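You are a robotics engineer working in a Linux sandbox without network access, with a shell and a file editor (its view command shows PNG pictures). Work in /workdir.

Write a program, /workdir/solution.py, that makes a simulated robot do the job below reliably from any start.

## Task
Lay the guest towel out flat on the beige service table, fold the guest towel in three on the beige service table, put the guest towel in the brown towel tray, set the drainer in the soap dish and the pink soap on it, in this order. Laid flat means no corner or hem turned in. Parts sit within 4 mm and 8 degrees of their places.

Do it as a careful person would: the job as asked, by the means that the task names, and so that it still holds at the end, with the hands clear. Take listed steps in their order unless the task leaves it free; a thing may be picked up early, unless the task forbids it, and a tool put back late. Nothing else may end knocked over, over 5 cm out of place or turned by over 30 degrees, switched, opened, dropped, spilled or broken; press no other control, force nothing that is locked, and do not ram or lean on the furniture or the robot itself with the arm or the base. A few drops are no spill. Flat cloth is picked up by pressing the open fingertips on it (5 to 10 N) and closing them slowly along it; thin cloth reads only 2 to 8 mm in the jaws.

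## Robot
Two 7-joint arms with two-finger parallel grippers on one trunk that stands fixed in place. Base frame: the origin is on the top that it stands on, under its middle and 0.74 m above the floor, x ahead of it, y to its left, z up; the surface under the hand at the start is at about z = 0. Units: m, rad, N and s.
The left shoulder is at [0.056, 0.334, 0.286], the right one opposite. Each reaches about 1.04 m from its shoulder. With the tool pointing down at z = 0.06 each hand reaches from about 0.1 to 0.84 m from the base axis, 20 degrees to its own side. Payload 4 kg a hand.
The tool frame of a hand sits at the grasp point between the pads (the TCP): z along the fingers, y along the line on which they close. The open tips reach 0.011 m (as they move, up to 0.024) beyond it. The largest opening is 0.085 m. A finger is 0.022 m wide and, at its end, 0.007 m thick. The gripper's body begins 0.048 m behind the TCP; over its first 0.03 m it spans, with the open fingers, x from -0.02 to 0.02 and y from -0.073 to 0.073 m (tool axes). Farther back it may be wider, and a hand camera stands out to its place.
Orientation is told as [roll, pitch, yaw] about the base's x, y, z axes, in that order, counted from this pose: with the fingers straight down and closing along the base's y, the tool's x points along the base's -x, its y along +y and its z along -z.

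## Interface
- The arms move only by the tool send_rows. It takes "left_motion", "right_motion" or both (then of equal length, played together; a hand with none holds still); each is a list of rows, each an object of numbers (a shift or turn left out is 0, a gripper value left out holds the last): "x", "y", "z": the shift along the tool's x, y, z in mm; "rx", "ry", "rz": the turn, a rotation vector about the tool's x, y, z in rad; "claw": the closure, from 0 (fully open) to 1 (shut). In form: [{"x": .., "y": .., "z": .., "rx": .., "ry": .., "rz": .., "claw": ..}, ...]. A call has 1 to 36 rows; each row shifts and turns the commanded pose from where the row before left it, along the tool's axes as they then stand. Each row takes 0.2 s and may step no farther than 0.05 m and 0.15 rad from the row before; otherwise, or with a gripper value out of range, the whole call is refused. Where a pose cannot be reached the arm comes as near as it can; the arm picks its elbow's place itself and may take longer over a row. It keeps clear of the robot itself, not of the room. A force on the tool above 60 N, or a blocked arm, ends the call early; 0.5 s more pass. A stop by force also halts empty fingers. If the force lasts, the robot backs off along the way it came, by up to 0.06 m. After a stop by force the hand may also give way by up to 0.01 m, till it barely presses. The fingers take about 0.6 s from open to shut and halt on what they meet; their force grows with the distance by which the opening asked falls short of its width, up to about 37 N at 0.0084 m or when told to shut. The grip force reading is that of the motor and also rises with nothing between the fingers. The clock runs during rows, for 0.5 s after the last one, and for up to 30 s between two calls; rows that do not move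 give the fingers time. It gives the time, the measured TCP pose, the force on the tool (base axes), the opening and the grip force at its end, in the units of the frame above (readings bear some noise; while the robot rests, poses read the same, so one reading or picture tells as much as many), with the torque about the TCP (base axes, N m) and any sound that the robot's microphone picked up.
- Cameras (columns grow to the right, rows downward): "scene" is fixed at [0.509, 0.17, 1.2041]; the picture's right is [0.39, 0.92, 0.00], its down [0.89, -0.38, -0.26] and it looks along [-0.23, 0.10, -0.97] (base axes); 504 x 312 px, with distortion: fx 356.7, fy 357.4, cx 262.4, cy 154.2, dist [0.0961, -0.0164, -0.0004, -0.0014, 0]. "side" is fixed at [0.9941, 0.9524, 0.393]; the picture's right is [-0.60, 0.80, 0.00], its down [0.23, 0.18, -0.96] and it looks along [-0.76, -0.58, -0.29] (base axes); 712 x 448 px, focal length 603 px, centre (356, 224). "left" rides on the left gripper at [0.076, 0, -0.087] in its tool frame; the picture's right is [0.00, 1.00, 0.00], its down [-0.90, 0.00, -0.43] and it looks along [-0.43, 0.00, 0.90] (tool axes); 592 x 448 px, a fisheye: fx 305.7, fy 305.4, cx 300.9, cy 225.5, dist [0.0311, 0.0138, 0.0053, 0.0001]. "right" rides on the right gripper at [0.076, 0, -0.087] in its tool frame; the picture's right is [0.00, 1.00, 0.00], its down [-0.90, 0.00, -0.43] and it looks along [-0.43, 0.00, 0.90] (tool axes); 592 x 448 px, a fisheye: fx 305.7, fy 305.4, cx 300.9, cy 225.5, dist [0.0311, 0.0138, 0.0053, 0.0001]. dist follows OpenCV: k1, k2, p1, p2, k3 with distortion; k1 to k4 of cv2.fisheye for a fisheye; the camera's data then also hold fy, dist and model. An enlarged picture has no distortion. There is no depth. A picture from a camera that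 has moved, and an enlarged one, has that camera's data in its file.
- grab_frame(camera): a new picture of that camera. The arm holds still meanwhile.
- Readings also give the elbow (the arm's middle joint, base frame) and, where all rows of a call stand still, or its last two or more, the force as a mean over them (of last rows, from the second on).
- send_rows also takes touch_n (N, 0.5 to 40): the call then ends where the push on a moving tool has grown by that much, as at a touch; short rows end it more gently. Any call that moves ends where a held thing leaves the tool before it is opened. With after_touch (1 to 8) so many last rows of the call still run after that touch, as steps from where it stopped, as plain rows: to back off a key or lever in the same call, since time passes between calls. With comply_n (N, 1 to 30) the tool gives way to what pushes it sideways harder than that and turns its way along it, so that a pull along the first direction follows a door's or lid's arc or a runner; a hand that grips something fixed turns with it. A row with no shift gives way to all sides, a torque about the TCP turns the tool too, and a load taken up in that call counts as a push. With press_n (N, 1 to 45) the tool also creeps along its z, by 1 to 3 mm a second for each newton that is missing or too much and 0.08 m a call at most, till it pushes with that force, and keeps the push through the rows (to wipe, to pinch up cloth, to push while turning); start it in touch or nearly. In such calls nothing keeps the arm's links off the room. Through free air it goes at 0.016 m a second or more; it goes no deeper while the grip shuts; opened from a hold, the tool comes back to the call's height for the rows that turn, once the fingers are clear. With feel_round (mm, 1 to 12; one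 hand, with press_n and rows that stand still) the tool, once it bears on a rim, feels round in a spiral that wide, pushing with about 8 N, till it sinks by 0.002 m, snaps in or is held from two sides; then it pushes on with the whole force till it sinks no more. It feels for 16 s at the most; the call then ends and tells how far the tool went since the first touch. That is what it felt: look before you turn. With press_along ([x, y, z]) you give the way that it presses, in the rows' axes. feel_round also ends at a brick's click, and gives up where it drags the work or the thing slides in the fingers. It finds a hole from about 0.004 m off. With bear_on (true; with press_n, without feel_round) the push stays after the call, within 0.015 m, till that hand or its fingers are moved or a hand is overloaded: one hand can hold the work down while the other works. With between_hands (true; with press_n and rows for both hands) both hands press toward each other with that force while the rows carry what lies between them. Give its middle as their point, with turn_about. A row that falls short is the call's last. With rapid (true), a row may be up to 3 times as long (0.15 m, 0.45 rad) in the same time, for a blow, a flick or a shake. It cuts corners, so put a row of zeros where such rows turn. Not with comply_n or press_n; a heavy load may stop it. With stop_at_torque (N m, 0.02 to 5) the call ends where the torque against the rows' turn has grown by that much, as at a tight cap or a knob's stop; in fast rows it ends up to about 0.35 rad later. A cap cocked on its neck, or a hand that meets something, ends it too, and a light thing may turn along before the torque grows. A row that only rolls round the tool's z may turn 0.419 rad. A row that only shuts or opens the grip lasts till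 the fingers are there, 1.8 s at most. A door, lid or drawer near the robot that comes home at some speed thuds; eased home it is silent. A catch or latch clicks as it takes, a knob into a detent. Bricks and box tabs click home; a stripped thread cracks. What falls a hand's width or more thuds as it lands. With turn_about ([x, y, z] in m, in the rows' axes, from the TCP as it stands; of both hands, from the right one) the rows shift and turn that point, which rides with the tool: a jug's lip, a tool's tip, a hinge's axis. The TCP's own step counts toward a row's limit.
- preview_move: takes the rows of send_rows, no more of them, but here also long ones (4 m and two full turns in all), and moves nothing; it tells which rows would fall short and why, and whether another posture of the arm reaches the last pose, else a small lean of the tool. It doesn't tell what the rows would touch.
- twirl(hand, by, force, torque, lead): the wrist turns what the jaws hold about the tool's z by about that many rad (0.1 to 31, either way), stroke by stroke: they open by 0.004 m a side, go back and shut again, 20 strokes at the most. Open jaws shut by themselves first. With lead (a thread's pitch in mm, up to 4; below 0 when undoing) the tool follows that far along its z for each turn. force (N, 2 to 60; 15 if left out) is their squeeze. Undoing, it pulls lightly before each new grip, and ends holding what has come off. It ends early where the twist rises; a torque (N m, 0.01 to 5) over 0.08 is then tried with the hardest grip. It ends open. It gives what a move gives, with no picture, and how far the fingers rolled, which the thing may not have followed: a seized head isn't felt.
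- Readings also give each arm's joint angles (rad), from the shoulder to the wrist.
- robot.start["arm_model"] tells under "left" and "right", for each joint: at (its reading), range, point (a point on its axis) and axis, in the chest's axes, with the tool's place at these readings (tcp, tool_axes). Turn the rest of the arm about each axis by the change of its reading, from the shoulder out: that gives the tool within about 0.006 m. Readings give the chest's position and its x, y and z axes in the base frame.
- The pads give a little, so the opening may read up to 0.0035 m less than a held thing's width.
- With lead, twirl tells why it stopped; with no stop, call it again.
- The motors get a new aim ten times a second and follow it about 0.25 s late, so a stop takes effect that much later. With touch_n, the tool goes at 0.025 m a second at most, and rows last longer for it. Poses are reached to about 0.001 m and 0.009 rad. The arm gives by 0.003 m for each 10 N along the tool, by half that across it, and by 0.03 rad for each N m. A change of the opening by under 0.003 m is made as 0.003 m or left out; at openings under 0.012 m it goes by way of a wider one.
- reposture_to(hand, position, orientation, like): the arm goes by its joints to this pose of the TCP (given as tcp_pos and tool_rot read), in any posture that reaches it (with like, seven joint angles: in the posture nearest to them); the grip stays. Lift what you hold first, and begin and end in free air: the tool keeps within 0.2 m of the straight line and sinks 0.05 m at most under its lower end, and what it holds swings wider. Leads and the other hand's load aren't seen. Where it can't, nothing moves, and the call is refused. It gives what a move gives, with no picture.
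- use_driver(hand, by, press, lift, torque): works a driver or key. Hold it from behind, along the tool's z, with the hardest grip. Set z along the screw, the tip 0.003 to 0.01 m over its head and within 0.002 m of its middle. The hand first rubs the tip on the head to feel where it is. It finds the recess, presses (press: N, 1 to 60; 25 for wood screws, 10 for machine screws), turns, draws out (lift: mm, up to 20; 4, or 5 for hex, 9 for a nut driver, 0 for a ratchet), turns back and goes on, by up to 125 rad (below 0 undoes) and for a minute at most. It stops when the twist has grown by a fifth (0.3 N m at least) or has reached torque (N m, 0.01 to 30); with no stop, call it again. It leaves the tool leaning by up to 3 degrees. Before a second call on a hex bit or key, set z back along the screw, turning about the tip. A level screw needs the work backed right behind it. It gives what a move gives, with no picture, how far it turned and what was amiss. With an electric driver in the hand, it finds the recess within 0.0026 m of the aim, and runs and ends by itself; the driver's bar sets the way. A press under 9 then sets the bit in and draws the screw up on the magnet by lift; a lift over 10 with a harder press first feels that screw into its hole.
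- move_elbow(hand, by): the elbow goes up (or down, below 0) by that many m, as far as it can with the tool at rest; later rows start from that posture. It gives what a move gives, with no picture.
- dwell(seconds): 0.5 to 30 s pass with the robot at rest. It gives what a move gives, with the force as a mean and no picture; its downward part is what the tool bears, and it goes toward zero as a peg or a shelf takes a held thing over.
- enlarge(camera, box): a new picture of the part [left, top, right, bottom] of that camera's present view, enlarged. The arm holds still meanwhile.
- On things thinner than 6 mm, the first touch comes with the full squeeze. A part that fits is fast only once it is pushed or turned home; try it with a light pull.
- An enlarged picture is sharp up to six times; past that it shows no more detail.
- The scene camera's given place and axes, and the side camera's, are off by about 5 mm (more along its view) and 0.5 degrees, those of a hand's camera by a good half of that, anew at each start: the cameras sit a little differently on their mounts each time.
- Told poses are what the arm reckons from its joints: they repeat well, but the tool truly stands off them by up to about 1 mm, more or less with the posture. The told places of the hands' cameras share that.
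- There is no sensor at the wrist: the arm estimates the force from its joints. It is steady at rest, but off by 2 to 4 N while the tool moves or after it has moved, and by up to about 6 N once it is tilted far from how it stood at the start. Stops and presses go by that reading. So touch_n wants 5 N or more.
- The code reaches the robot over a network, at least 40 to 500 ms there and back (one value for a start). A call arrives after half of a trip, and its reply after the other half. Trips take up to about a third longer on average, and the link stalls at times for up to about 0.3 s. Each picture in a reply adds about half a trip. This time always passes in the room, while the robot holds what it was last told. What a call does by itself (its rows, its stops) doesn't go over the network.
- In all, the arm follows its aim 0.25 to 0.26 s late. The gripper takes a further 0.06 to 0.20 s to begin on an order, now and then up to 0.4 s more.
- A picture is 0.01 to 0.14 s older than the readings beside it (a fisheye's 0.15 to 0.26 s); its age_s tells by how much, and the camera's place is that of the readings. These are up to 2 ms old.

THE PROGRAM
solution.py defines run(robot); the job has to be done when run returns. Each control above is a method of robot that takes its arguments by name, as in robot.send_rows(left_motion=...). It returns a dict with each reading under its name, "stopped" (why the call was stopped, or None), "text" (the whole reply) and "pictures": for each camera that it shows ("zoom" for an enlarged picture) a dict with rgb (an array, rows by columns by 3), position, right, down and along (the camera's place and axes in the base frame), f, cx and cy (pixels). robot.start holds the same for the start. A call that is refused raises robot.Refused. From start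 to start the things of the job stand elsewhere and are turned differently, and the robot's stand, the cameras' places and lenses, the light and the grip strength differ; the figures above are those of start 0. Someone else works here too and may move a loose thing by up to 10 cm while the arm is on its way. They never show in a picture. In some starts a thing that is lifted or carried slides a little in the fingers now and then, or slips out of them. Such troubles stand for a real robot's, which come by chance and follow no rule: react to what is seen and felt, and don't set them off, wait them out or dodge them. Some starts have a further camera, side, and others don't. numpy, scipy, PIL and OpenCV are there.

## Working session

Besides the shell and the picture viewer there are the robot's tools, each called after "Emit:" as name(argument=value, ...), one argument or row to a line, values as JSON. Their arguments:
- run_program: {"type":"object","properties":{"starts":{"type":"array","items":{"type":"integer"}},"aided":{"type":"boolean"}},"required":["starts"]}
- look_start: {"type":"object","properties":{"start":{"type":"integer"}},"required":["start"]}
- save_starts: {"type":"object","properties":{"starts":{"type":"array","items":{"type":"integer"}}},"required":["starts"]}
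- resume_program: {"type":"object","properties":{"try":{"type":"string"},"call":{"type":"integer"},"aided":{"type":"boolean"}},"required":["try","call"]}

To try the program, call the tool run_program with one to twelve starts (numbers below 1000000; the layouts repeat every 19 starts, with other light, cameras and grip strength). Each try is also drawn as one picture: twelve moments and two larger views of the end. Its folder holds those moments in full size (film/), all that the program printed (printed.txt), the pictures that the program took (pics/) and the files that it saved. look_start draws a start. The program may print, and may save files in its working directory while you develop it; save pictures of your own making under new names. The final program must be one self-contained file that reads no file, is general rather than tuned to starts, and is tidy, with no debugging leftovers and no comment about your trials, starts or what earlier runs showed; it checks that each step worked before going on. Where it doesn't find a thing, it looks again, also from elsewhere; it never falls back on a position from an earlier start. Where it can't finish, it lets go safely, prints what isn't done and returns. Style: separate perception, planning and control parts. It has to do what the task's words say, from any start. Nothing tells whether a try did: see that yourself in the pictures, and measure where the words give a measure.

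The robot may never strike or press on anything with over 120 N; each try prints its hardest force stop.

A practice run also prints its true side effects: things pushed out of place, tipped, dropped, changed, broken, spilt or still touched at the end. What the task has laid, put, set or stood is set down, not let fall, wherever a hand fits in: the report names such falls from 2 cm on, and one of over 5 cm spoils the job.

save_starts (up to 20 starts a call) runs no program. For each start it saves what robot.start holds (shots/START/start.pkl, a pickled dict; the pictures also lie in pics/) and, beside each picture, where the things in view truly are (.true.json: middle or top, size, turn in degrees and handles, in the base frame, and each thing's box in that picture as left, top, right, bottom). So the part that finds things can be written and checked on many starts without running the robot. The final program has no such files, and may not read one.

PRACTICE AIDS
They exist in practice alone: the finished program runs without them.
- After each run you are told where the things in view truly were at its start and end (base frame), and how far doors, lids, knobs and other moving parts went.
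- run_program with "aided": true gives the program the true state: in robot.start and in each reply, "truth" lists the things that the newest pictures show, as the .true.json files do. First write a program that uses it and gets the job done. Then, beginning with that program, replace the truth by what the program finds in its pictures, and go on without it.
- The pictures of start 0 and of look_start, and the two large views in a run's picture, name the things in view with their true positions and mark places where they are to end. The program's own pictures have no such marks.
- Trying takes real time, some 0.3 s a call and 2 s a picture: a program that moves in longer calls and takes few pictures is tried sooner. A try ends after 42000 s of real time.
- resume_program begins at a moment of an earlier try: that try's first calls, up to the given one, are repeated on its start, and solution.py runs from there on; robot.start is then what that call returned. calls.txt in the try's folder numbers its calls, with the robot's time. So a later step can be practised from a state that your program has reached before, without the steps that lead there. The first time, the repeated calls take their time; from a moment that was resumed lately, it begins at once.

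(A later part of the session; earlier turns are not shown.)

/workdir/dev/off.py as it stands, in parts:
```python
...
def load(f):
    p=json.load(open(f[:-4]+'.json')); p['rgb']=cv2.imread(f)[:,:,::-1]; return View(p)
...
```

```bash
cd /workdir; cat src/24_planner.py src/30_control.py
```

```text
# ======================================================================================
# Planning: hand paths
# ======================================================================================

HOVER = 0.10
LAY_HEIGHT, LAY_TILT = 0.012, 0.0
FOLD_ARCH, FOLD_HEIGHT, FOLD_TILT = 0.06, 0.018, 0.0


def rest_pose(hand):
    out = heading(0.3 if hand == "left" else -0.3)
    return pose(BASES[hand] + 0.37 * out, 0.30, bearing(out) + math.pi, OPEN, 0.3 * out)


def variants(*counts):
    return np.indices(counts).reshape(len(counts), -1)


def low_pose(hand, xy, z, yaw, gap, tilt=0.0):
    """A pose near the table; to reach it the hand leans only so that both tips stay level."""
    return pose(xy, z, yaw, gap, least_lean(hand, xy, z, heading(yaw)) + tilt)


def grip_pose(hand, spot, closing, gap, flipped):
    """The pose for a grip, with the hand turned one way round or the other."""
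    yaw = nearest_turn(closing - math.pi / 2, easy_yaw(hand, spot) - math.pi / 2) + math.pi * flipped
    return low_pose(hand, spot, 0.005, yaw, gap)


class Planner:
    """Makes candidate paths and picks the best. A plan maps its stages to each hand's waypoints."""

    def __init__(self, hands, things):
        self.hands, self.things = hands, things
        self.arms = {hand: Arm(hands.robot.start, hand) for hand in HANDS}
        self.rest_joints = {hand: self.arms[hand].follow(np.array([[-0.3, -0.08, 0, 1.9, 0, 1.0, 0]]),
                                                         rest_pose(hand)[None], 12)[0][0] for hand in HANDS}

    def table(self):
        return Table([self.things[name] for name in ("tub", "towel tray", "soap tray")])

    def _solids(self):
        boxes = [wall for name in ("tub", "towel tray") if name in self.things for wall in rim_walls(self.things[name])]
        if "soap tray" in self.things:
            boxes.append(replace(self.things["soap tray"], top=TRAY_FLOOR + SIZES["soap"][2]))
        return boxes

    def _rate(self, stages, count, from_rest=False, solids=None):
        """Each candidate's cost; infinite where it can't be played."""
        joints = self.rest_joints if from_rest else {hand: self.hands.joints(hand) for hand in HANDS}
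        poses = {hand: rest_pose(hand) for hand in HANDS} if from_rest else self.hands.aim
        rehearsal = Rehearsal(self.arms, joints, poses, self._solids() if solids is None else solids, count)
        for paths in stages.values():
            rehearsal.play(paths)
        costs = np.full(count, np.inf)
        costs[rehearsal.alive] = rehearsal.costs()
        return costs

    def _choose(self, options, solids=None):
        """The cheapest plan among batches of candidates with their extra costs, or None."""
        best, least = None, np.inf
        for stages, extra in options:
            costs = self._rate(stages, len(extra), solids=solids) + extra
            i = costs.argmin()
            if costs[i] < least:
                least = costs[i]
                best = {name: {hand: path[i % len(path)] for hand, path in paths.items()}
                        for name, paths in stages.items()}
        return best

    def _approach(self, targets):
        """Rise, then go to the targets; a hand without one goes to rest."""
        return stage(**{hand: [altered(now, z=max(now[Z], HOVER)), targets.get(hand, rest_pose(hand))]
                        for hand, now in self.hands.aim.items()})

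    def look(self, points, hands=HANDS):
        """A pose from which one hand's camera sees as many of the points as it can."""
        middle = (points.min(0) + points.max(0)) / 2
        turn, tilt, height = variants(11, 4, 6)
        options = []
        for hand in hands:
            yaw = easy_yaw(hand, middle) + 0.35 * (turn - 5)
            axes = tool_axes(pose(middle, 0.0, yaw, OPEN, 0.2 * tilt[:, None] * unit(middle - BASES[hand])))
            sight = axes @ (CAMERA_AXES.T @ [0.0, -0.27, 1.0])
            camera = at_height(middle, 0.0) + sight * ((0.30 + 0.07 * height) / sight[:, Z])[:, None]
            tip = camera - axes @ CAMERA_PLACE
            local = (at_height(points, 0.0) - camera[:, None]) @ axes @ CAMERA_AXES.T
            flat = unit(local[..., :2]) * np.arctan2(norm(local[..., :2]), local[..., 2])[..., None]
            seen = clear_of_fingers(flat[..., 0], flat[..., 1] + 0.02) & (flat[..., 1] > -0.68) & (norm(flat) < 0.88)
            extra = 15 * (1 - seen.mean(1)) + 0.08 * height + 2 * norm(unit(sight)[:, XY]) ** 2
            poses = pose(tip[:, XY], tip[:, Z], yaw, OPEN, 0.2 * tilt[:, None] * unit(middle - BASES[hand]))
            keep = np.argsort(extra)[:120]
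            options.append(({"approach": self._approach({hand: poses[keep]}), "camera": stage(**{hand: [poses[keep]]})},
                            extra[keep]))
        return self._choose(options)

    def _handling(self, pinches, carries, above):
        """The stages that pinch cloth, carry it along the waypoints and let it go."""
        releases = {}
        for hand, path in carries.items():
            end = altered(path[-1], gap=np.where(norm(path[-1][:, LEAN]) > 10, 0.02, CORNER_GAP))
            releases[hand] = [end, altered(end, z=HOVER)]
        return {
            "approach": self._approach({h: altered(p, z=HOVER + above - 0.025, gap=OPEN) for h, p in pinches.items()}),
            "descend": stage(**{h: [altered(p, z=above + 0.04), altered(p, z=above)] for h, p in pinches.items()}),
            "touch": stage(**{h: [p] for h, p in pinches.items()}),
            "carry": stage(**carries),
            "release": stage(**releases),
        }

    def places_for(self, hold):
        origins, angles, costs = self.table().places(hold.shape, 48)
        if hold.name == "edge":
            length = hold.hang + GATHERED
            centres = origins + (GATHERED - length / 2) * heading(angles)
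            costs = costs + self._folding_costs(centres, angles + (length < TOWEL_LENGTH - 0.01) * math.pi / 2)
        keep = np.argsort(costs)[:32]
        return origins[keep], angles[keep], np.minimum(costs[keep], 10.0)

    def lay(self, hold, places, floor=0.0):
        """Lift the towel by the hold till it hangs free, and drag it out at one of the places."""
        spots = np.array([grip.spot for grip in hold.grips])
        middle = spots.mean(0)
        place, other_way, *flips = variants(len(places[0]), 2, *[2] * len(spots))
        ends, drags, costs = (part[place] for part in places)
        turn = nearest_turn(drags - hold.grips[0].inward, 0.0)
        turn = turn - other_way * math.pi * np.where(turn < 0, -1, 1)
        upside_down = np.cos(hold.grips[0].inward + turn - drags) > 0
        way, top = heading(drags), hold.hang + hold.grips[0].above + 0.03
        starts, options = ends - (hold.hang + DRAG) * way, []
        for hands in itertools.permutations(HANDS, len(spots)):
            pinches, carries = {}, {}
            for hand, grip, flipped in zip(hands, hold.grips, flips):
                pinch = pinches[hand] = grip_pose(hand, grip.spot, grip.inward, grip.gap, flipped)
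                path = carries[hand] = [altered(pinch, z=0.09, gap=0.0)]
                for share in np.linspace(0, 1, 5):
                    xy = middle + share * (starts - middle) + turned(grip.spot - middle, share * turn)
                    path.append(air_pose(hand, xy, top, pinch[:, YAW] + share * turn, 0.0))
                yaw, end = pinch[:, YAW] + turn, ends + turned(grip.spot - middle, turn)
                for left in (hold.hang, hold.hang / 2):
                    path.append(air_pose(hand, end - (left + DRAG) * way, floor + left + 0.02, yaw, 0.0))
                path.append(low_pose(hand, end - DRAG * way, floor + 0.03, yaw, 0.0))
                path.append(low_pose(hand, end, floor + LAY_HEIGHT, yaw, 0.0, -LAY_TILT * way))
            options.append((self._handling(pinches, carries, hold.grips[0].above), costs + hold.neat * upside_down))
        return self._choose(options)

    def _folds(self, spots, inward, travel):
        """For a batch of edges, the ways to carry both corners over; four variants an edge."""
        edge, *flips = variants(len(inward), 2, 2)
        way = heading(inward[edge])
        for hands in itertools.permutations(HANDS):
            pinches, carries = {}, {}
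            for hand, spot, flipped in zip(hands, spots, flips):
                pinch = pinches[hand] = grip_pose(hand, spot[edge], inward[edge], CORNER_GAP, flipped)
                carries[hand] = [low_pose(hand, spot[edge] + way * travel * (1 - math.cos(math.pi * share)) / 2,
                                          FOLD_HEIGHT * share + FOLD_ARCH * math.sin(math.pi * share), pinch[:, YAW],
                                          0.0, -FOLD_TILT * share * way) for share in (0.15, 0.3, 0.5, 0.7, 0.85, 1.0)]
            yield self._handling(pinches, carries, 0.025), np.zeros(len(edge))

    def fold(self, grips, travel):
        return self._choose(self._folds([grip.spot[None] for grip in grips], np.array([grips[0].inward]), travel))

    def _folding_costs(self, centres, angles):
        """How awkward it is to fold both ends of a towel that lies flat at these places."""
        centres, inward = np.vstack([centres, centres]), np.r_[angles, angles + math.pi]
        spots = [centres + turned(np.array([CORNER_DEPTH - TOWEL_LENGTH / 2, side * (TOWEL_WIDTH / 2 - CORNER_INSET)]), inward)
                 for side in (1, -1)]
        costs = []
        for stages, extra in self._folds(spots, inward, 2 * (TOWEL_LENGTH / 3 - GATHERED)):
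            stages["approach"] = {hand: path[:, 1:] for hand, path in stages["approach"].items()}
            costs.append(self._rate(stages, len(extra), from_rest=True))
        return np.min(costs, 0).reshape(2, -1, 4).min(-1).mean(0)


# ======================================================================================
# Control
# ======================================================================================

class Slip(Setback):
    """What a hand held has left it."""


class Hands:
    """Drives the hands through poses and checks that they arrive."""

    def __init__(self, robot):
        self.robot, self.reading = robot, robot.start
        self.aim = {}
        for hand in HANDS:
            wrist = self.joints(hand)[6] * (1 if hand == "right" else -1)
            self.aim[hand] = self._measured(hand, easy_yaw(hand, self.place(hand)[XY]) + wrist,
                                            min(self.opening(hand), OPEN))

    def _turn(self, hand):
        return Rotation.from_euler("xyz", self.reading[hand + "_tool_rot"]).as_matrix()

    def place(self, hand):
        return np.array(self.reading[hand + "_tcp_pos"]) - TCP_TO_TIP * self._turn(hand)[:, 2]

    def joints(self, hand):
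        return np.array(self.reading[hand + "_joint angles"])

    def opening(self, hand):
        return self.reading[hand + "_opening"]

    def holds(self, hand):
        return self.aim[hand][GAP] < self.opening(hand) - 0.001

    def _measured(self, hand, near_yaw, gap):
        turn = self._turn(hand)
        lean = unit(-turn[:2, 2]) * math.acos(min(1.0, turn[2, 2]))
        upright = turn_matrices(at_height(normal(lean), 0.0)) @ turn
        yaw = nearest_turn(bearing(upright[:2, 0]), near_yaw, 2 * math.pi)
        return pose(self.place(hand)[XY], self.place(hand)[Z], yaw, gap, lean)

    def _aim_at_measured(self, hands):
        for hand in hands:
            self.aim[hand] = self._measured(hand, self.aim[hand][YAW], self.aim[hand][GAP])

    def _call(self, name, **arguments):
        try:
            reply = getattr(self.robot, name)(**arguments)
        except self.robot.Refused as refusal:
            raise Setback(f"{name} was refused: {refusal}") from None
        if "left_tcp_pos" in reply:
            self.reading = reply
        return reply

    @staticmethod
    def _row(start, end):
        axes, end_axes = tool_axes(start), tool_axes(end)
        shift = 1000 * axes.T @ ((end - start)[:3] - TCP_TO_TIP * (end_axes - axes)[:, 2])
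        turn = Rotation.from_matrix(axes.T @ end_axes).as_rotvec()
        row = dict(zip(("x", "y", "z", "rx", "ry", "rz"), map(float, np.r_[shift, turn])))
        if abs(end[GAP] - start[GAP]) > 1e-6:
            row["claw"] = float(np.clip(1 - end[GAP] / OPEN, 0, 1))
        return row

    def _send(self, rows, **options):
        motions = {hand + "_motion": list(map(self._row, [self.aim[hand], *poses], poses))
                   for hand, poses in rows.items()}
        reply = self._call("send_rows", **motions, **options)
        self.aim.update({hand: poses[-1] for hand, poses in rows.items()})
        return reply

    def _rows(self, paths, step):
        paths = {hand: np.atleast_2d(path) for hand, path in paths.items()}
        rows, starts = {hand: [] for hand in paths}, self.aim
        for k in range(max(map(len, paths.values()))):
            ends = {hand: path[min(k, len(path) - 1)] for hand, path in paths.items()}
            count = max(1, math.ceil(max(rows_between(starts[h], ends[h], step) for h in ends) - 1e-6))
            for hand in ends:
                rows[hand] += list(np.linspace(starts[hand], ends[hand], count + 1)[1:])
            starts = ends
        return {hand: np.array(poses) for hand, poses in rows.items()}

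    def move(self, paths, step=0.044):
        """Pass through the waypoints, both hands in step; go on while one still holds on."""
        rows, done = self._rows(paths, step), 0
        while done < max(map(len, rows.values())):
            part = {hand: poses[done:done + 36] for hand, poses in rows.items()}
            reply = self._send(part)
            misses = np.max([norm(part[h][:, :3] - self.place(h)) for h in part], 0)
            if not reply["stopped"] and misses[-1] < 0.015 and "out of reach" not in reply["text"]:
                done += 36
                continue
            reached = misses.argmin()
            self.aim.update({hand: poses[reached] for hand, poses in part.items()})
            self._aim_at_measured(part)
            if "left the tool" not in (reply["stopped"] or ""):
                raise Setback(reply["stopped"] or "a hand fell short")
            if not any(map(self.holds, part)):
                raise Slip("the load slipped out of the fingers")
            rows, done = self._rows({h: poses[min(done + reached + 1, len(poses) - 1):] for h, poses in rows.items()}, step), 0

    def touch_down(self, ends, force=6.0):
        """Go slowly towards the poses; tell whether a touch ended it."""
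        rows = {hand: poses[:36] for hand, poses in self._rows(ends, 0.005).items()}
        reply = self._send(rows, touch_n=force)
        if reply["stopped"]:
            for hand, poses in rows.items():
                self.aim[hand] = altered(poses[-1], z=self.place(hand)[Z])
        return bool(reply["stopped"])

    def pinch(self, hands, force=6.0, stages=2):
        """Shut the fingers while their tips keep pressing down."""
        shares = np.linspace(1, 0, stages + 1)[1:]
        rows = {hand: altered(self.aim[hand], gap=self.aim[hand][GAP] * shares) for hand in hands}
        reply = self._send(rows, press_n=force, press_along=[0, 0, 1])
        self._aim_at_measured(hands)
        if reply["stopped"]:
            raise Setback(reply["stopped"])

    def set_gap(self, hands, gap):
        self.move({hand: altered(self.aim[hand], gap=gap) for hand in hands})

    def reposture(self, hand, target, joints):
        axes = tool_axes(target)
        reply = self._call("reposture_to", hand=hand, like=list(map(float, joints)),
                           position=(target[:3] - TCP_TO_TIP * axes[:, 2]).tolist(),
                           orientation=Rotation.from_matrix(axes @ FINGERS_DOWN).as_euler("xyz").tolist())
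        self.aim[hand] = altered(target, gap=self.aim[hand][GAP])
        if reply["stopped"] or norm(target[:3] - self.place(hand)) > 0.015:
            self._aim_at_measured([hand])
            raise Setback(reply["stopped"] or "the arm did not reach its posture")

    def picture(self, camera):
        return self._call("grab_frame", camera=camera)["pictures"][camera]

    def enlargement(self, camera, box):
        return self._call("enlarge", camera=camera, box=[int(v) for v in box])["pictures"]["zoom"]
```

```bash
cd /workdir; cat src/40_job.py dev/dbg.py dev/r1.py dev/off.py dev/t1.py
```

```text
# ======================================================================================
# The job
# ======================================================================================

def lies_flat(outline):
    """Whether the silhouette is the whole rectangle, with every corner and hem in it."""
    box = outline.box
    return (abs(box.length - TOWEL_LENGTH) < 0.02 and abs(box.width - TOWEL_WIDTH) < 0.02
            and outline.area > 0.94 * box.length * box.width
            and all(outline.depth(corner) > -0.014 for corner in box.corners()))


class Job:
    def __init__(self, robot):
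        self.hands, self.things = Hands(robot), {}
        self.planner = Planner(self.hands, self.things)
        self.towel_region, self.hung_from, self.history = None, np.zeros(2), []

    def get_ready(self):
        for hand in HANDS[::-1]:
            self.hands.reposture(hand, rest_pose(hand), self.planner.rest_joints[hand])

    def look_at(self, points):
        plan = self.planner.look(points)
        if plan is None:
            raise Setback("found no place to look from")
        self.hands.move(plan["approach"])
        return self.view(*plan["camera"])

    def view(self, camera):
        return View(self.hands.picture(camera))

    def see_towel(self):
        for attempt in range(4):
            outline = Outline.find(self.look_at(ring(self.towel_region.corners(0.03 + 0.03 * attempt), 0.04)))
            if outline is None:
                outline = Outline.find(self.view("scene"))
            elif outline.whole:
                self.towel_region = outline.box
                return outline
            if outline is not None:
                self.towel_region = outline.box
        raise Setback("the towel is not in sight")

    def handle_cloth(self, outline, grips, make_plan):
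        """Look closely at each grip, then pinch, carry and let go. Returns the plan, or None."""
        plan = make_plan(grips)
        if plan is None:
            return None
        self.hands.move(plan["approach"])
        shifted = []
        for hand, grip in zip(plan["touch"], grips):
            shift = outline.shift_to(Outline.find(self.view(hand)), grip.spot)
            if shift is None:
                raise Setback("the towel is not where it was seen")
            shifted.append(replace(grip, spot=grip.spot + shift))
        plan = make_plan(tuple(shifted))
        if plan is None:
            raise Setback("the towel is out of reach")
        holders = list(plan["touch"])
        self.hands.move({h: np.vstack([plan["approach"][h], plan["descend"].get(h, plan["approach"][h])]) for h in HANDS})
        self.hands.touch_down({hand: altered(poses, z=-0.012) for hand, poses in plan["touch"].items()})
        if any(self.hands.place(hand)[Z] > 0.035 for hand in holders):
            raise Setback("a finger landed on something hard")
        self.hands.pinch(holders)
        self.hands.move({hand: poses[0] for hand, poses in plan["carry"].items()})
        if not all(map(self.hands.holds, holders)):
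            raise Setback("a pinch came up empty")
        self.hands.move({hand: poses[1:] for hand, poses in plan["carry"].items()})
        self.hands.move({hand: poses[0] for hand, poses in plan["release"].items()})
        self.hands.move({hand: poses[1:] for hand, poses in plan["release"].items()})
        return plan

    def let_go(self):
        self.hands.set_gap(HANDS, 0.05)
        self.hands.move({h: altered(p, z=max(p[Z], HOVER)) for h, p in self.hands.aim.items()})

    def holds_for(self, towel):
        tub = self.things["tub"]
        yield from bunch_holds(towel, tub.centre, tub.angle)
        if self.history[-3:] != ["edge"] * 3:
            yield from edge_holds(towel)
        if self.history[-1:] == ["tip"]:
            yield from diagonal_holds(towel)
        yield from tip_holds(towel, self.hung_from)
        yield from bunch_holds(towel, towel.centre, towel.box.angle)

    def spread(self, towel):
        for hold in self.holds_for(towel):
            places = self.planner.places_for(hold)
            plan = self.handle_cloth(towel, hold.grips, lambda grips: self.planner.lay(replace(hold, grips=grips), places))
            if plan is not None:
                ends = np.mean([poses[-2:, XY] for poses in plan["carry"].values()], 0)
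                way = unit(ends[1] - ends[0])
                self.towel_region = Box(ends[1] - way * hold.hang / 2, bearing(way), hold.hang + 0.04,
                                        2 * max(width for _, width in hold.shape))
                self.hung_from = ends[1]
                self.history.append(hold.name)
                return
        raise Setback("found no way to take hold of the towel")

    def lay_flat(self):
        for _ in range(8):
            try:
                towel = self.see_towel()
                if lies_flat(towel):
                    return towel
                self.spread(towel)
            except Setback as setback:
                print("Trying again:", setback)
                self.let_go()


import os, time, json
np.set_printoptions(precision=3, suppress=True, linewidth=170)
T0 = time.time()
START = int(os.getcwd().split('start')[-1]) if 'start' in os.getcwd() else -1
TRUTH = {}
def note_truth(reply):
    T = reply.get('truth') or []
    for t in (T['things'] if isinstance(T, dict) else T): TRUTH[t['name']] = t
_call0 = Hands._call
CALLS = [0]
def _call(self, name, **kw):
    reply = _call0(self, name, **kw); CALLS[0] += 1; note_truth(reply); return reply
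Hands._call = _call
def log(*a):
    with open('log.txt', 'a') as f: print(*a, file=f)
def true_boxes():
    out = {}
    for n, t in TRUTH.items():
        if n=='laundry tub': out['tub']=Box(np.array(t['centre'][:2]),math.radians(t['yaw']-90),0.26,0.135,0.065)
        if n=='towel tray': out['towel tray']=Box(np.array(t['top'][:2]),math.radians(t['yaw']-90),0.35,0.23,0.022)
        if n=='soap tray': out['soap tray']=Box(np.array(t['centre'][:2]),math.radians(t['yaw']),0.26,0.14,0.012)
        for a,b in (('soap dish','dish'),('soap drainer','drainer'),('guest soap','soap')):
            if n==a: out[b]=Box(np.array(t['centre'][:2]),math.radians(t['yaw']),*SIZES[b][:2],t.get('foot_top_z',[0,0.004+SIZES[b][2]])[1])
    return out
LAST = {}
def top_picture(view, centre, half=0.3, res=0.0015):
    n = int(2*half/res); X, Y = np.meshgrid(centre[0]+half-res*np.arange(n), centre[1]+half-res*np.arange(n), indexing='ij')
    im = view.sample(view.rgb, np.stack([X, Y, 0*X+0.005], -1))[..., ::-1].astype(np.uint8).copy()
    return im, lambda p: (int(round((centre[1]+half-p[1])/res)), int(round((centre[0]+half-p[0])/res)))
_view0, _see0, _handle0, _pinch0 = Job.view, Job.see_towel, Job.handle_cloth, Hands.pinch
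def _view(self, camera):
    LAST['view'] = _view0(self, camera); return LAST['view']
def save_top():
    cv2.imwrite(f"top_{LAST['n']:02d}.jpg", LAST['im'])
def _see(self):
    o = _see0(self); t = TRUTH.get('guest towel', {}); C = np.array(t.get('own_corners', np.zeros((4,3))))
    log(f"[{CALLS[0]}] t={self.hands.reading['t']} wall={time.time()-T0:.0f} area {o.area:.4f} box {o.box.length:.3f}x{o.box.width:.3f} gaps", np.array([o.depth(c) for c in o.box.corners()]), 'open', t.get('lies_open'), 'top', t.get('top_z'), 'sides', norm(C-np.roll(C,-1,0)), 'cz', C[:,2])
    LAST['im'], LAST['px'] = top_picture(LAST['view'], o.box.centre); LAST['n'] = LAST.get('n', -1)+1
    for k, c in enumerate(C):
        if t: cv2.circle(LAST['im'], LAST['px'](c), 3, (0,0,255), -1); cv2.putText(LAST['im'], str(k), LAST['px'](c+[0.005,-0.005,0]), 0, 0.45, (0,0,255), 1)
    cv2.putText(LAST['im'], f"s{START} #{CALLS[0]} {t.get('lies_open','')} {o.box.length:.3f}x{o.box.width:.3f}", (4,16), 0, 0.55, (0,0,0), 2)
    save_top(); return o
def _handle(self, outline, grips, make_plan, *a, **k):
    def made(g):
        plan = make_plan(g)
        if plan is None: log('     no plan', [x.spot for x in g])
        elif g is grips:
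            for x in g: cv2.line(LAST['im'], LAST['px'](x.spot-x.gap/2*heading(x.inward)), LAST['px'](x.spot+x.gap/2*heading(x.inward)), (255,0,255), 2)
            save_top()
        else: log('     shift', [x.spot-y.spot for x, y in zip(g, grips)], {h: (p[0,:6], plan['carry'][h][-1,:6]) for h, p in plan['touch'].items()})
        return plan
    try:
        return _handle0(self, outline, grips, made, *a, **k)
    except Setback as e:
        log('     SETBACK', e, {h: self.hands.opening(h) for h in HANDS}); raise
def _pinch(self, hands, *a, **k):
    z = [round(self.place(h)[Z],4) for h in hands]; t = self.reading['t']; _pinch0(self, hands, *a, **k)
    log(f'     pinch [{CALLS[0]}] touch z', *z, 'dt', round(self.reading['t']-t,1), [(float(self.place(h)[Z].round(4)), self.opening(h), self.reading[h+'_grasp_force']) for h in hands])
Job.view, Job.see_towel, Job.handle_cloth, Hands.pinch = _view, _see, _handle, _pinch
_move0 = Hands.move
def _move(self, paths, *a, **k):
    before = {h: self.aim[h][GAP] for h in paths}; op = {h: self.opening(h) for h in paths}
    if any(before[h] == 0 and np.atleast_2d(paths[h])[-1][GAP] > 0 for h in paths): log(f'     release [{CALLS[0]}]', op)
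    return _move0(self, paths, *a, **k)
Hands.move = _move
def run(robot):
    note_truth(robot.start)
    job = Job(robot); job.get_ready(); job.view('scene'); job.things.update(true_boxes())
    job.towel_region = job.things['tub']
    o = job.lay_flat(); print(job.history, o is not None)
import glob,json,sys,time,pickle
src=''.join(open(f).read() for f in sorted(glob.glob('/workdir/src/*.py'))); exec(compile(src,'sol','exec'))
np.set_printoptions(precision=3,suppress=True,linewidth=170)
def load(f):
    p=json.load(open(f[:-4]+'.json')); p['rgb']=cv2.imread(f)[:,:,::-1]; return View(p)
def boxes_from(T):
    out={}
    for t in T:
        n=t['name']
        if n=='laundry tub': out['tub']=Box(np.array(t['centre'][:2]),math.radians(t['yaw']-90),0.26,0.135,0.065)
        if n=='towel tray': out['towel tray']=Box(np.array(t['top'][:2]),math.radians(t['yaw']-90),0.35,0.23,0.022)
        if n=='soap tray': out['soap tray']=Box(np.array(t['centre'][:2]),math.radians(t['yaw']),0.26,0.14,0.012)
        for a,b in (('soap dish','dish'),('soap drainer','drainer'),('guest soap','soap')):
            if n==a: out[b]=Box(np.array(t['centre'][:2]),math.radians(t['yaw']),*SIZES[b][:2],t.get('foot_top_z',[0,0.004+SIZES[b][2]])[1])
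    return out
def truth(s):
    return boxes_from([t for f in glob.glob(f'/workdir/shots/{s}/pics/*.true.json') for t in json.load(open(f))['things']])
class FakeHands:
    def __init__(s,start):
        s.robot=type('R',(),{'start':start}); s.aim={h:rest_pose(h) for h in HANDS}; s.q={}
    def joints(s,h): return s.q[h]
def planner(s):
    h=FakeHands(pickle.load(open(f'/workdir/shots/{s}/start.pkl','rb'))); p=Planner(h,truth(s)); h.q=dict(p.rest_joints); return p
def outline_of(corners):
    P=ring(corners,0.001)
    if cross(P,np.roll(P,-1,0)).sum()<0: P=P[::-1]
    return Outline(P,np.ones(len(P),bool))
exec(open('/workdir/dev/off.py').read())
for s in range(19):
    p=planner(s); tub=p.things['tub']; t=time.time()
    if s==0: print(p.rest_joints)
    o=outline_of(tub.corners(-0.01)); res=[]
    for hold in bunch_holds(o,tub.centre,tub.angle):
        pl=p.places_for(hold); plan=p.lay(hold,pl); res.append(None if plan is None else (list(plan['carry'])[0][0],))
    t1=time.time()-t; t=time.time()
    hold=Hold('edge',(),TOWEL_LENGTH-GATHERED,trail(TOWEL_LENGTH-GATHERED,.15,.15,GATHERED),True)
    O,A,C=p.places_for(hold); t2=time.time()-t
    cen=O[0]+(GATHERED-0.2)*heading(A[0]); b=Box(cen,A[0],0.4,0.3); o=outline_of(b.corners()); t=time.time()
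    lk=p.look(ring(b.corners(0.03),0.05)); t3=time.time()-t; t=time.time()
    r2=[]
    for hold in edge_holds(o)[:2]:
        plan=p.lay(hold,(O,A,C)); r2.append(plan is not None)
    print(s,res,round(t1,1),'flat',cen,round(math.degrees(A[0])),'room',p.table().room(ring(b.corners())).min().round(3),C[[0,3,10,20]],round(t2,1),'look',{h:v[0] for h,v in lk['camera'].items()},round(t3,1),r2,round(time.time()-t,1))
```

View /workdir/start0/pics/000_scene.png

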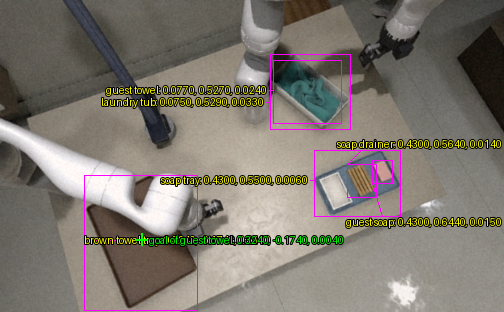

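```bash
cd /workdir; ls shots/3/pics; python3 -c "
import json
d=json.load(open('shots/3/pics/000_scene.true.json'))
print({k:v for k,v in d.items() if k!='things'})
for t in d['things']: print(t)
"; cat tools/tops.py tools/mont.py tools/pics.py; cat dev/t2.py dev/t3.py; ls runs; ls runs/012_start7 runs/012_start7/pics | head -60
```

```text
000_left.json
000_left.png
000_left.true.json
000_right.json
000_right.png
000_right.true.json
000_scene.json
000_scene.png
000_scene.true.json
000_side.json
000_side.png
000_side.true.json
{'time_s': 0.0}
{'name': 'guest towel', 'centre': [0.264, 0.175, 0.024], 'corners': [[0.184, 0.282, 0.031], [0.125, 0.176, 0.048], [0.355, 0.081, 0.023], [0.383, 0.188, 0.007]], 'top_z': 0.062, 'own_corners': [[0.352, 0.087, 0.007], [0.383, 0.188, 0.007], [0.196, 0.279, 0.024], [0.125, 0.176, 0.048]], 'lies_open': 0.27, 'box': [279, 78, 313, 140]}
{'name': 'beige service table', 'top': [0.33, -0.15, 0.0], 'size': [1.2, 0.78], 'yaw': 90.0}
{'name': 'towel tray', 'top': [0.495, -0.434, 0.004], 'size': [0.222, 0.342], 'yaw': 105.0}
{'name': 'soap drainer', 'centre': [0.58, 0.214, 0.014], 'size': [0.097, 0.057, 0.02], 'yaw': 180.0, 'tilt': 0, 'foot_top_z': [0.004, 0.024], 'box': [331, 166, 359, 197]}
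{'name': 'guest soap', 'centre': [0.58, 0.294, 0.015], 'size': [0.066, 0.042, 0.022], 'yaw': 180.0, 'tilt': 0, 'foot_top_z': [0.004, 0.026], 'box': [355, 161, 374, 183]}
{'name': 'laundry tub', 'centre': [0.264, 0.177, 0.033], 'size': [0.135, 0.26, 0.065], 'yaw': 64.0, 'tilt': 0, 'foot_top_z': [0.0, 0.065], 'box': [277, 75, 316, 145]}
{'name': 'soap dish', 'centre': [0.58, 0.12, 0.012], 'size': [0.11, 0.07, 0.016], 'yaw': 180.0, 'tilt': 0, 'foot_top_z': [0.004, 0.02], 'box': [305, 175, 338, 211]}
{'name': 'soap tray', 'centre': [0.58, 0.2, 0.006], 'size': [0.26, 0.14, 0.012], 'yaw': 90.0, 'tilt': 0, 'foot_top_z': [0.0, 0.012], 'box': [300, 153, 382, 216]}
import sys,glob,os; sys.path.insert(0,os.path.dirname(__file__))
from mont import *
# tops.py run width first last [starts]
run,w,a,b=sys.argv[1],int(sys.argv[2]),int(sys.argv[3]),int(sys.argv[4])
D=sorted(glob.glob(f'/workdir/runs/{int(run):03d}_*'),key=lambda d:int(d.split('start')[-1]))
if len(sys.argv)>5: D=[d for d in D if d.split('start')[-1] in sys.argv[5:]]
rows=[sorted(glob.glob(d+'/top_*.jpg'))[a:b if b else None] for d in D]
n=max(map(len,rows)); blank=np.zeros((400,400,3),np.uint8)
ims=[cv2.imread(r[i]) if i<len(r) else blank for r in rows for i in range(n)]
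cv2.imwrite('/workdir/view/m.jpg',montage(ims,n*max(1,1900//(n*w)),w),[1,88])
import cv2, numpy as np
def montage(imgs, cols, w=None, labels=None):
    if w is None: w=imgs[0].shape[1]
    out=[]
    h=int(round(imgs[0].shape[0]*w/imgs[0].shape[1]))
    for k,im in enumerate(imgs):
        if im.ndim==2: im=cv2.cvtColor(im,cv2.COLOR_GRAY2BGR)
        s=min(w/im.shape[1],h/im.shape[0])
        r=cv2.resize(im,(int(im.shape[1]*s),int(im.shape[0]*s)),interpolation=cv2.INTER_AREA if s<1 else cv2.INTER_CUBIC)
        c=np.zeros((h,w,3),np.uint8); c[:r.shape[0],:r.shape[1]]=r
        if labels is not None: cv2.putText(c,str(labels[k]),(4,16),0,0.5,(0,255,255),1)
        out.append(c)
    while len(out)%cols: out.append(np.zeros_like(out[0]))
    return np.vstack([np.hstack(out[i:i+cols]) for i in range(0,len(out),cols)])
import sys,glob,os; sys.path.insert(0,os.path.dirname(__file__))
from mont import *
# usage: pics.py run cols width [glob ...]
d=sorted(glob.glob(f'runs/{int(sys.argv[1]):03d}_*'))[0] if sys.argv[1].isdigit() else sys.argv[1]
pats=sys.argv[4:] or ['pics/*.png']
F=[f for p in pats for f in sorted(glob.glob(d+'/'+p)) if not os.path.basename(f).startswith('000_') or len(sys.argv)>4]
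cv2.imwrite('view/m.jpg',montage([cv2.imread(f) for f in F],int(sys.argv[2]),int(sys.argv[3]),[os.path.basename(f)[:-4] for f in F]),[1,88])
print(len(F))
exec(open('/workdir/dev/off.py').read())
import re
rows=[]; crops=[]
for s in (2,5,7,14):
    d=f'/workdir/runs/012_start{s}'
    areas=re.findall(r'area (\S+) box (\S+)x',open(d+'/log.txt').read()); k=0
    for f in sorted(glob.glob(d+'/pics/*.png'))[5:]:
        v=load(f); o=Outline.find(v)
        if k>=len(areas) or o is None or not o.whole or f'{o.area:.4f}'!=areas[k][0]: continue
        top=cv2.imread(f'{d}/top_{k:02d}.jpg').astype(int); k+=1
        if o.area<0.037 and k<4: continue
        red=((top[...,2]-top[...,1]>110)&(top[...,2]-top[...,0]>110)).astype(np.uint8); red=cv2.erode(red,np.ones((4,4),np.uint8))
        ij=np.argwhere(red); R=o.box.centre+0.3-0.0015*ij
        lum=np.log(v.rgb[...,0]+8)
        for t in o.tips():
            dist=norm(R-t.place).min(initial=1)
            sharp=norm(o.points-t.place).min(); res=[]; halo=[]
            for sg in (1,-1):
                P=o.points[(t.index+sg*np.arange(6,42))%len(o.points)]; m,dv=fit_line(P); res.append(np.abs(cross(dv,P-m)).max())
                out=-sg*normal(dv); G=P[:,None]+np.array([0.003,0.004,0.009,0.011])[None,:,None]*out
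                I=v.sample(lum,at_height(G,0.0)); halo.append(np.median(I[:,2:].mean(1)-I[:,:2].mean(1)))
            rows.append((dist<0.013,s,k-1,round(math.degrees(t.angle)),round(sharp*1e3,1),round(max(res)*1e3,1),round(max(halo),2),round(min(halo),2)))
            X,Y=np.meshgrid(np.arange(-20,70)*0.001,np.arange(-45,45)*0.001,indexing='ij')
            im=v.sample(v.rgb,at_height(t.place+X[...,None]*t.inward+Y[...,None]*normal(t.inward),0.005))[...,::-1].astype(np.uint8)
            crops.append(im)
sys.path.insert(0,'/workdir/tools'); from mont import montage
idx=[i for i,r in enumerate(rows) if r[3]<115]; idx.sort(key=lambda i:(not rows[i][0],rows[i][6]))
ims=[]
for i in idx:
    im=cv2.resize(crops[i],(135,135),interpolation=cv2.INTER_CUBIC); r=rows[i]
    cv2.putText(im,f'{r[3]} {r[4]} {r[5]}',(2,12),0,0.42,(0,0,255) if r[0] else (255,0,0),1); cv2.putText(im,f'{r[6]:.2f} {r[7]:.2f}',(2,130),0,0.42,(255,255,255),1); ims.append(im)
cv2.imwrite('/workdir/view/m.jpg',montage(ims,14),[1,92]); print(len(rows),len(idx))
exec(open('/workdir/dev/off.py').read())
from collections import defaultdict
S=defaultdict(list)
def feat(c): c=c+4.0; return np.stack([np.log(c[...,0]/c[...,1]),np.log(c[...,2]/c[...,1]),np.log(c[...,1])],-1)
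files=[(s,f'/workdir/shots/{s}/pics/000_{c}.png') for s in range(19) for c in ('scene','right','left')]
files+=[(s,f) for s in (1,2,5,7,14,18) for f in sorted(glob.glob(f'/workdir/runs/012_start{s}/pics/*t.png'))[2:12]]
for s,f in files:
    v=load(f); B=truth(s); T=Table([B[n] for n in ('tub','towel tray','soap tray')])
    def take(xy,z):
        P=at_height(xy,z); ok=v.shows(P)&(((P-v.place)@v.axes[2])>0)
        return feat(v.sample(v.rgb,P[ok][None])[0]) if ok.mean()>0.5 else None
    P=at_height(T.cells[::4,::4][T.rooms[::4,::4]>0.03],0); ok=v.shows(P)
    if ok.sum()<60: continue
    c=v.sample(v.rgb,P[ok][None])[0]; c=c[cloth_colour(c[None])[0]<0.05]; F=feat(c); F=F[F[:,2]>np.percentile(F[:,2],40)]; ref=np.median(F,0); S['table'].append(ref)
    g=np.stack(np.meshgrid(np.linspace(-1,1,9),np.linspace(-1,1,9)),-1).reshape(-1,2)
    for n,xy,z in (('brown',B['towel tray'].world(g*[.15,.09]),.004),('blue',B['soap tray'].world(g*[.004,.05]+[0,0])*0+np.vstack([B['soap'].world(g[:41]*[.005,.015]+[.05,0]),B['soap'].world(g[:40]*[.005,.015]-[.05,0])]),.004),('soap',B['soap'].world(g*[.02,.01]),.026),('drainer',B['drainer'].world(g*[.035,.018]),.024),('dish',B['dish'].world(g*[.035,.018]),.008)):
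        F=take(xy,z)
        if F is not None: m=np.median(F,0); S[n+('_s' if 'scene' in f else '_h')].append(np.r_[m-ref,m])
for k in sorted(S):
    A=np.array(S[k]); print(k,len(A)); print(np.percentile(A,[0,10,25,50,75,90,100],axis=0).T.round(2))
002_start1
003_start1
004_start1
005_start1
006_start1
007_start1
008_start1
008_start2
009_start1
009_start16
009_start3
009_start7
010_start1
010_start2
010_start3
010_start7
011_start1
011_start10
011_start11
011_start12
011_start13
011_start14
011_start15
011_start2
011_start3
011_start4
011_start6
011_start7
012_start1
012_start14
012_start18
012_start2
012_start5
012_start7
runs/012_start7:
calls.txt
film
film.png
log.txt
pics
printed.txt
solution.py
top_00.jpg
top_01.jpg
top_02.jpg
top_03.jpg
top_04.jpg
top_05.jpg
top_06.jpg
top_07.jpg

runs/012_start7/pics:
000_left.json
000_left.png
000_right.json
000_right.png
000_scene.json
000_scene.png
000_side.json
000_side.png
005_scene.json
005_scene.png
007_left.json
007_left.png
010_left.json
010_left.png
014_left.json
014_left.png
017_left.json
017_left.png
029_left.json
029_left.png
032_right.json
032_right.png
033_left.json
033_left.png
045_left.json
045_left.png
048_right.json
048_right.png
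049_left.json
049_left.png
061_left.json
061_left.png
063_right.json
063_right.png
064_left.json
064_left.png
077_left.json
077_left.png
079_right.json
079_right.png
091_right.json
091_right.png
```

```bash
cd /workdir; python3 tools/tops.py 12 236 0 8 2 5 7 14; cat runs/012_start7/log.txt | cut -c1-330
```

```text
[5] t=18.7 wall=49 area 0.0364 box 0.283x0.146 gaps [-0.003 -0.003 -0.039 -0.012] open 0.27 top 0.062 sides [0.105 0.209 0.127 0.248] cz [0.007 0.007 0.024 0.048]
     no plan [array([0.377, 0.171])]
     SETBACK the towel is out of reach {'left': 0.0851, 'right': 0.0851}
[11] t=27.2 wall=76 area 0.0366 box 0.302x0.150 gaps [-0.003 -0.004 -0.055 -0.016] open 0.27 top 0.062 sides [0.105 0.209 0.127 0.248] cz [0.007 0.007 0.024 0.048]
     shift [array([0.002, 0.005])] {'left': (array([0.356, 0.18 , 0.005, 1.326, 0.   , 0.   ]), array([ 0.54 , -0.191,  0.012,  1.047, -0.1  , -0.173]))}
     pinch [16] touch z 0.0098 dt 2.9 [(0.0155, 0.0152, 21.4)]
     release [18] {'left': 0.0129}
[22] t=51.0 wall=319 area 0.0534 box 0.310x0.242 gaps [-0.029 -0.09  -0.005 -0.036] open 0.45 top 0.042 sides [0.213 0.186 0.182 0.1  ] cz [0.003 0.003 0.007 0.015]
     shift [array([-0.01,  0.  ]), array([0.002, 0.003])] {'right': (array([ 0.606, -0.151,  0.005,  2.643,  0.   ,  0.   ]), array([ 0.606, -0.22 ,  0.012,  1.571,  0.   ,  0.   ])), 'left': (array([ 0.401, -0.03 ,  0.005,  2.643,  0.   ,  0.   ]), array([0.614, 0.018, 0.012, 1.571, 0.   , 0.   ]))}
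     pinch [28] touch z 0.0029 0.0006 dt 2.2 [(0.0069, 0.0092, 20.4), (0.0032, 0.004, 21.5)]
     release [30] {'right': 0.0053, 'left': 0.0033}
[34] t=80.2 wall=516 area 0.0836 box 0.346x0.301 gaps [-0.035 -0.029 -0.062 -0.02 ] open 0.71 top 0.028 sides [0.219 0.247 0.267 0.263] cz [0.003 0.003 0.014 0.003]
     no plan [array([ 0.399, -0.283]), array([ 0.619, -0.218])]
     shift [array([0.   , 0.006]), array([-0.001,  0.001])] {'right': (array([ 0.623, -0.206,  0.005,  1.606,  0.   ,  0.   ]), array([ 0.611, -0.211,  0.012,  1.571,  0.   ,  0.   ])), 'left': (array([0.614, 0.014, 0.005, 1.606, 0.   , 0.   ]), array([0.609, 0.009, 0.012, 1.571, 0.   , 0.   ]))}
     pinch [40] touch z 0.0032 0.0008 dt 2.2 [(0.0058, 0.0073, 15.0), (0.0034, 0.005, 21.6)]
     release [42] {'right': 0.0056, 'left': 0.004}
[46] t=107.2 wall=744 area 0.0846 box 0.352x0.290 gaps [-0.025 -0.021 -0.066 -0.018] open 0.73 top 0.025 sides [0.204 0.252 0.265 0.264] cz [0.006 0.003 0.014 0.003]
     shift [array([0.001, 0.002]), array([0.003, 0.001])] {'right': (array([ 0.612, -0.218,  0.005,  1.563,  0.   ,  0.   ]), array([ 0.609, -0.216,  0.012,  1.571,  0.   ,  0.   ])), 'left': (array([0.615, 0.011, 0.005, 1.563, 0.   , 0.   ]), array([0.611, 0.014, 0.012, 1.571, 0.   , 0.   ]))}
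     pinch [52] touch z 0.0032 0.0006 dt 6.4 [(0.006, 0.0069, 17.3), (0.0031, 0.0083, 6.5)]
     release [54] {'right': 0.0059, 'left': 0.004}
[58] t=141.6 wall=1011 area 0.0837 box 0.345x0.284 gaps [-0.021 -0.014 -0.054 -0.017] open 0.72 top 0.03 sides [0.192 0.257 0.263 0.242] cz [0.006 0.003 0.016 0.003]
     shift [array([-0.005,  0.008])] {'right': (array([ 0.381, -0.278,  0.005,  2.616,  0.   ,  0.   ]), array([ 0.08 ,  0.119,  0.012,  3.927,  0.   , -0.   ]))}
     pinch [63] touch z 0.003 dt 2.2 [(0.0061, 0.0069, 12.2)]
     release [66] {'right': 0.0043}
[70] t=169.7 wall=1192 area 0.0617 box 0.381x0.273 gaps [-0.048 -0.058 -0.019 -0.148] open 0.53 top 0.042 sides [0.222 0.161 0.261 0.222] cz [0.003 0.014 0.003 0.009]
     shift [array([-0.002,  0.   ]), array([ 0.003, -0.002])] {'right': (array([ 0.181, -0.134,  0.005,  3.446, -0.191, -0.06 ]), array([ 0.609, -0.214,  0.012,  4.712, -0.   , -0.   ])), 'left': (array([ 0.397, -0.069,  0.005,  3.446,  0.   ,  0.   ]), array([ 0.611,  0.012,  0.012,  4.712, -0.   , -0.   ]))}
     pinch [76] touch z 0.0022 -0.0003 dt 2.3 [(0.0049, 0.0059, 16.4), (0.0029, 0.0056, 14.3)]
     release [78] {'right': 0.0053, 'left': 0.0053}
[82] t=197.4 wall=1364 area 0.1122 box 0.446x0.279 gaps [-0.013 -0.043 -0.007 -0.011] open 0.96 top 0.021 sides [0.271 0.37  0.265 0.444] cz [0.004 0.003 0.003 0.003]
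     shift [array([0.006, 0.   ]), array([0.003, 0.003])] {'right': (array([0.621, 0.013, 0.005, 6.311, 0.   , 0.   ]), array([ 0.18 , -0.297,  0.012,  3.403, -0.483, -0.129])), 'left': (array([0.249, 0.006, 0.005, 3.169, 0.   , 0.   ]), array([ 0.54 , -0.204,  0.012,  0.262,  0.193,  0.052]))}
     pinch [88] touch z 0.0012 0.0031 dt 2.6 [(0.0035, 0.0112, 20.3), (0.0062, 0.0129, 19.6)]
     release [91] {'right': 0.0063, 'left': 0.005}
```

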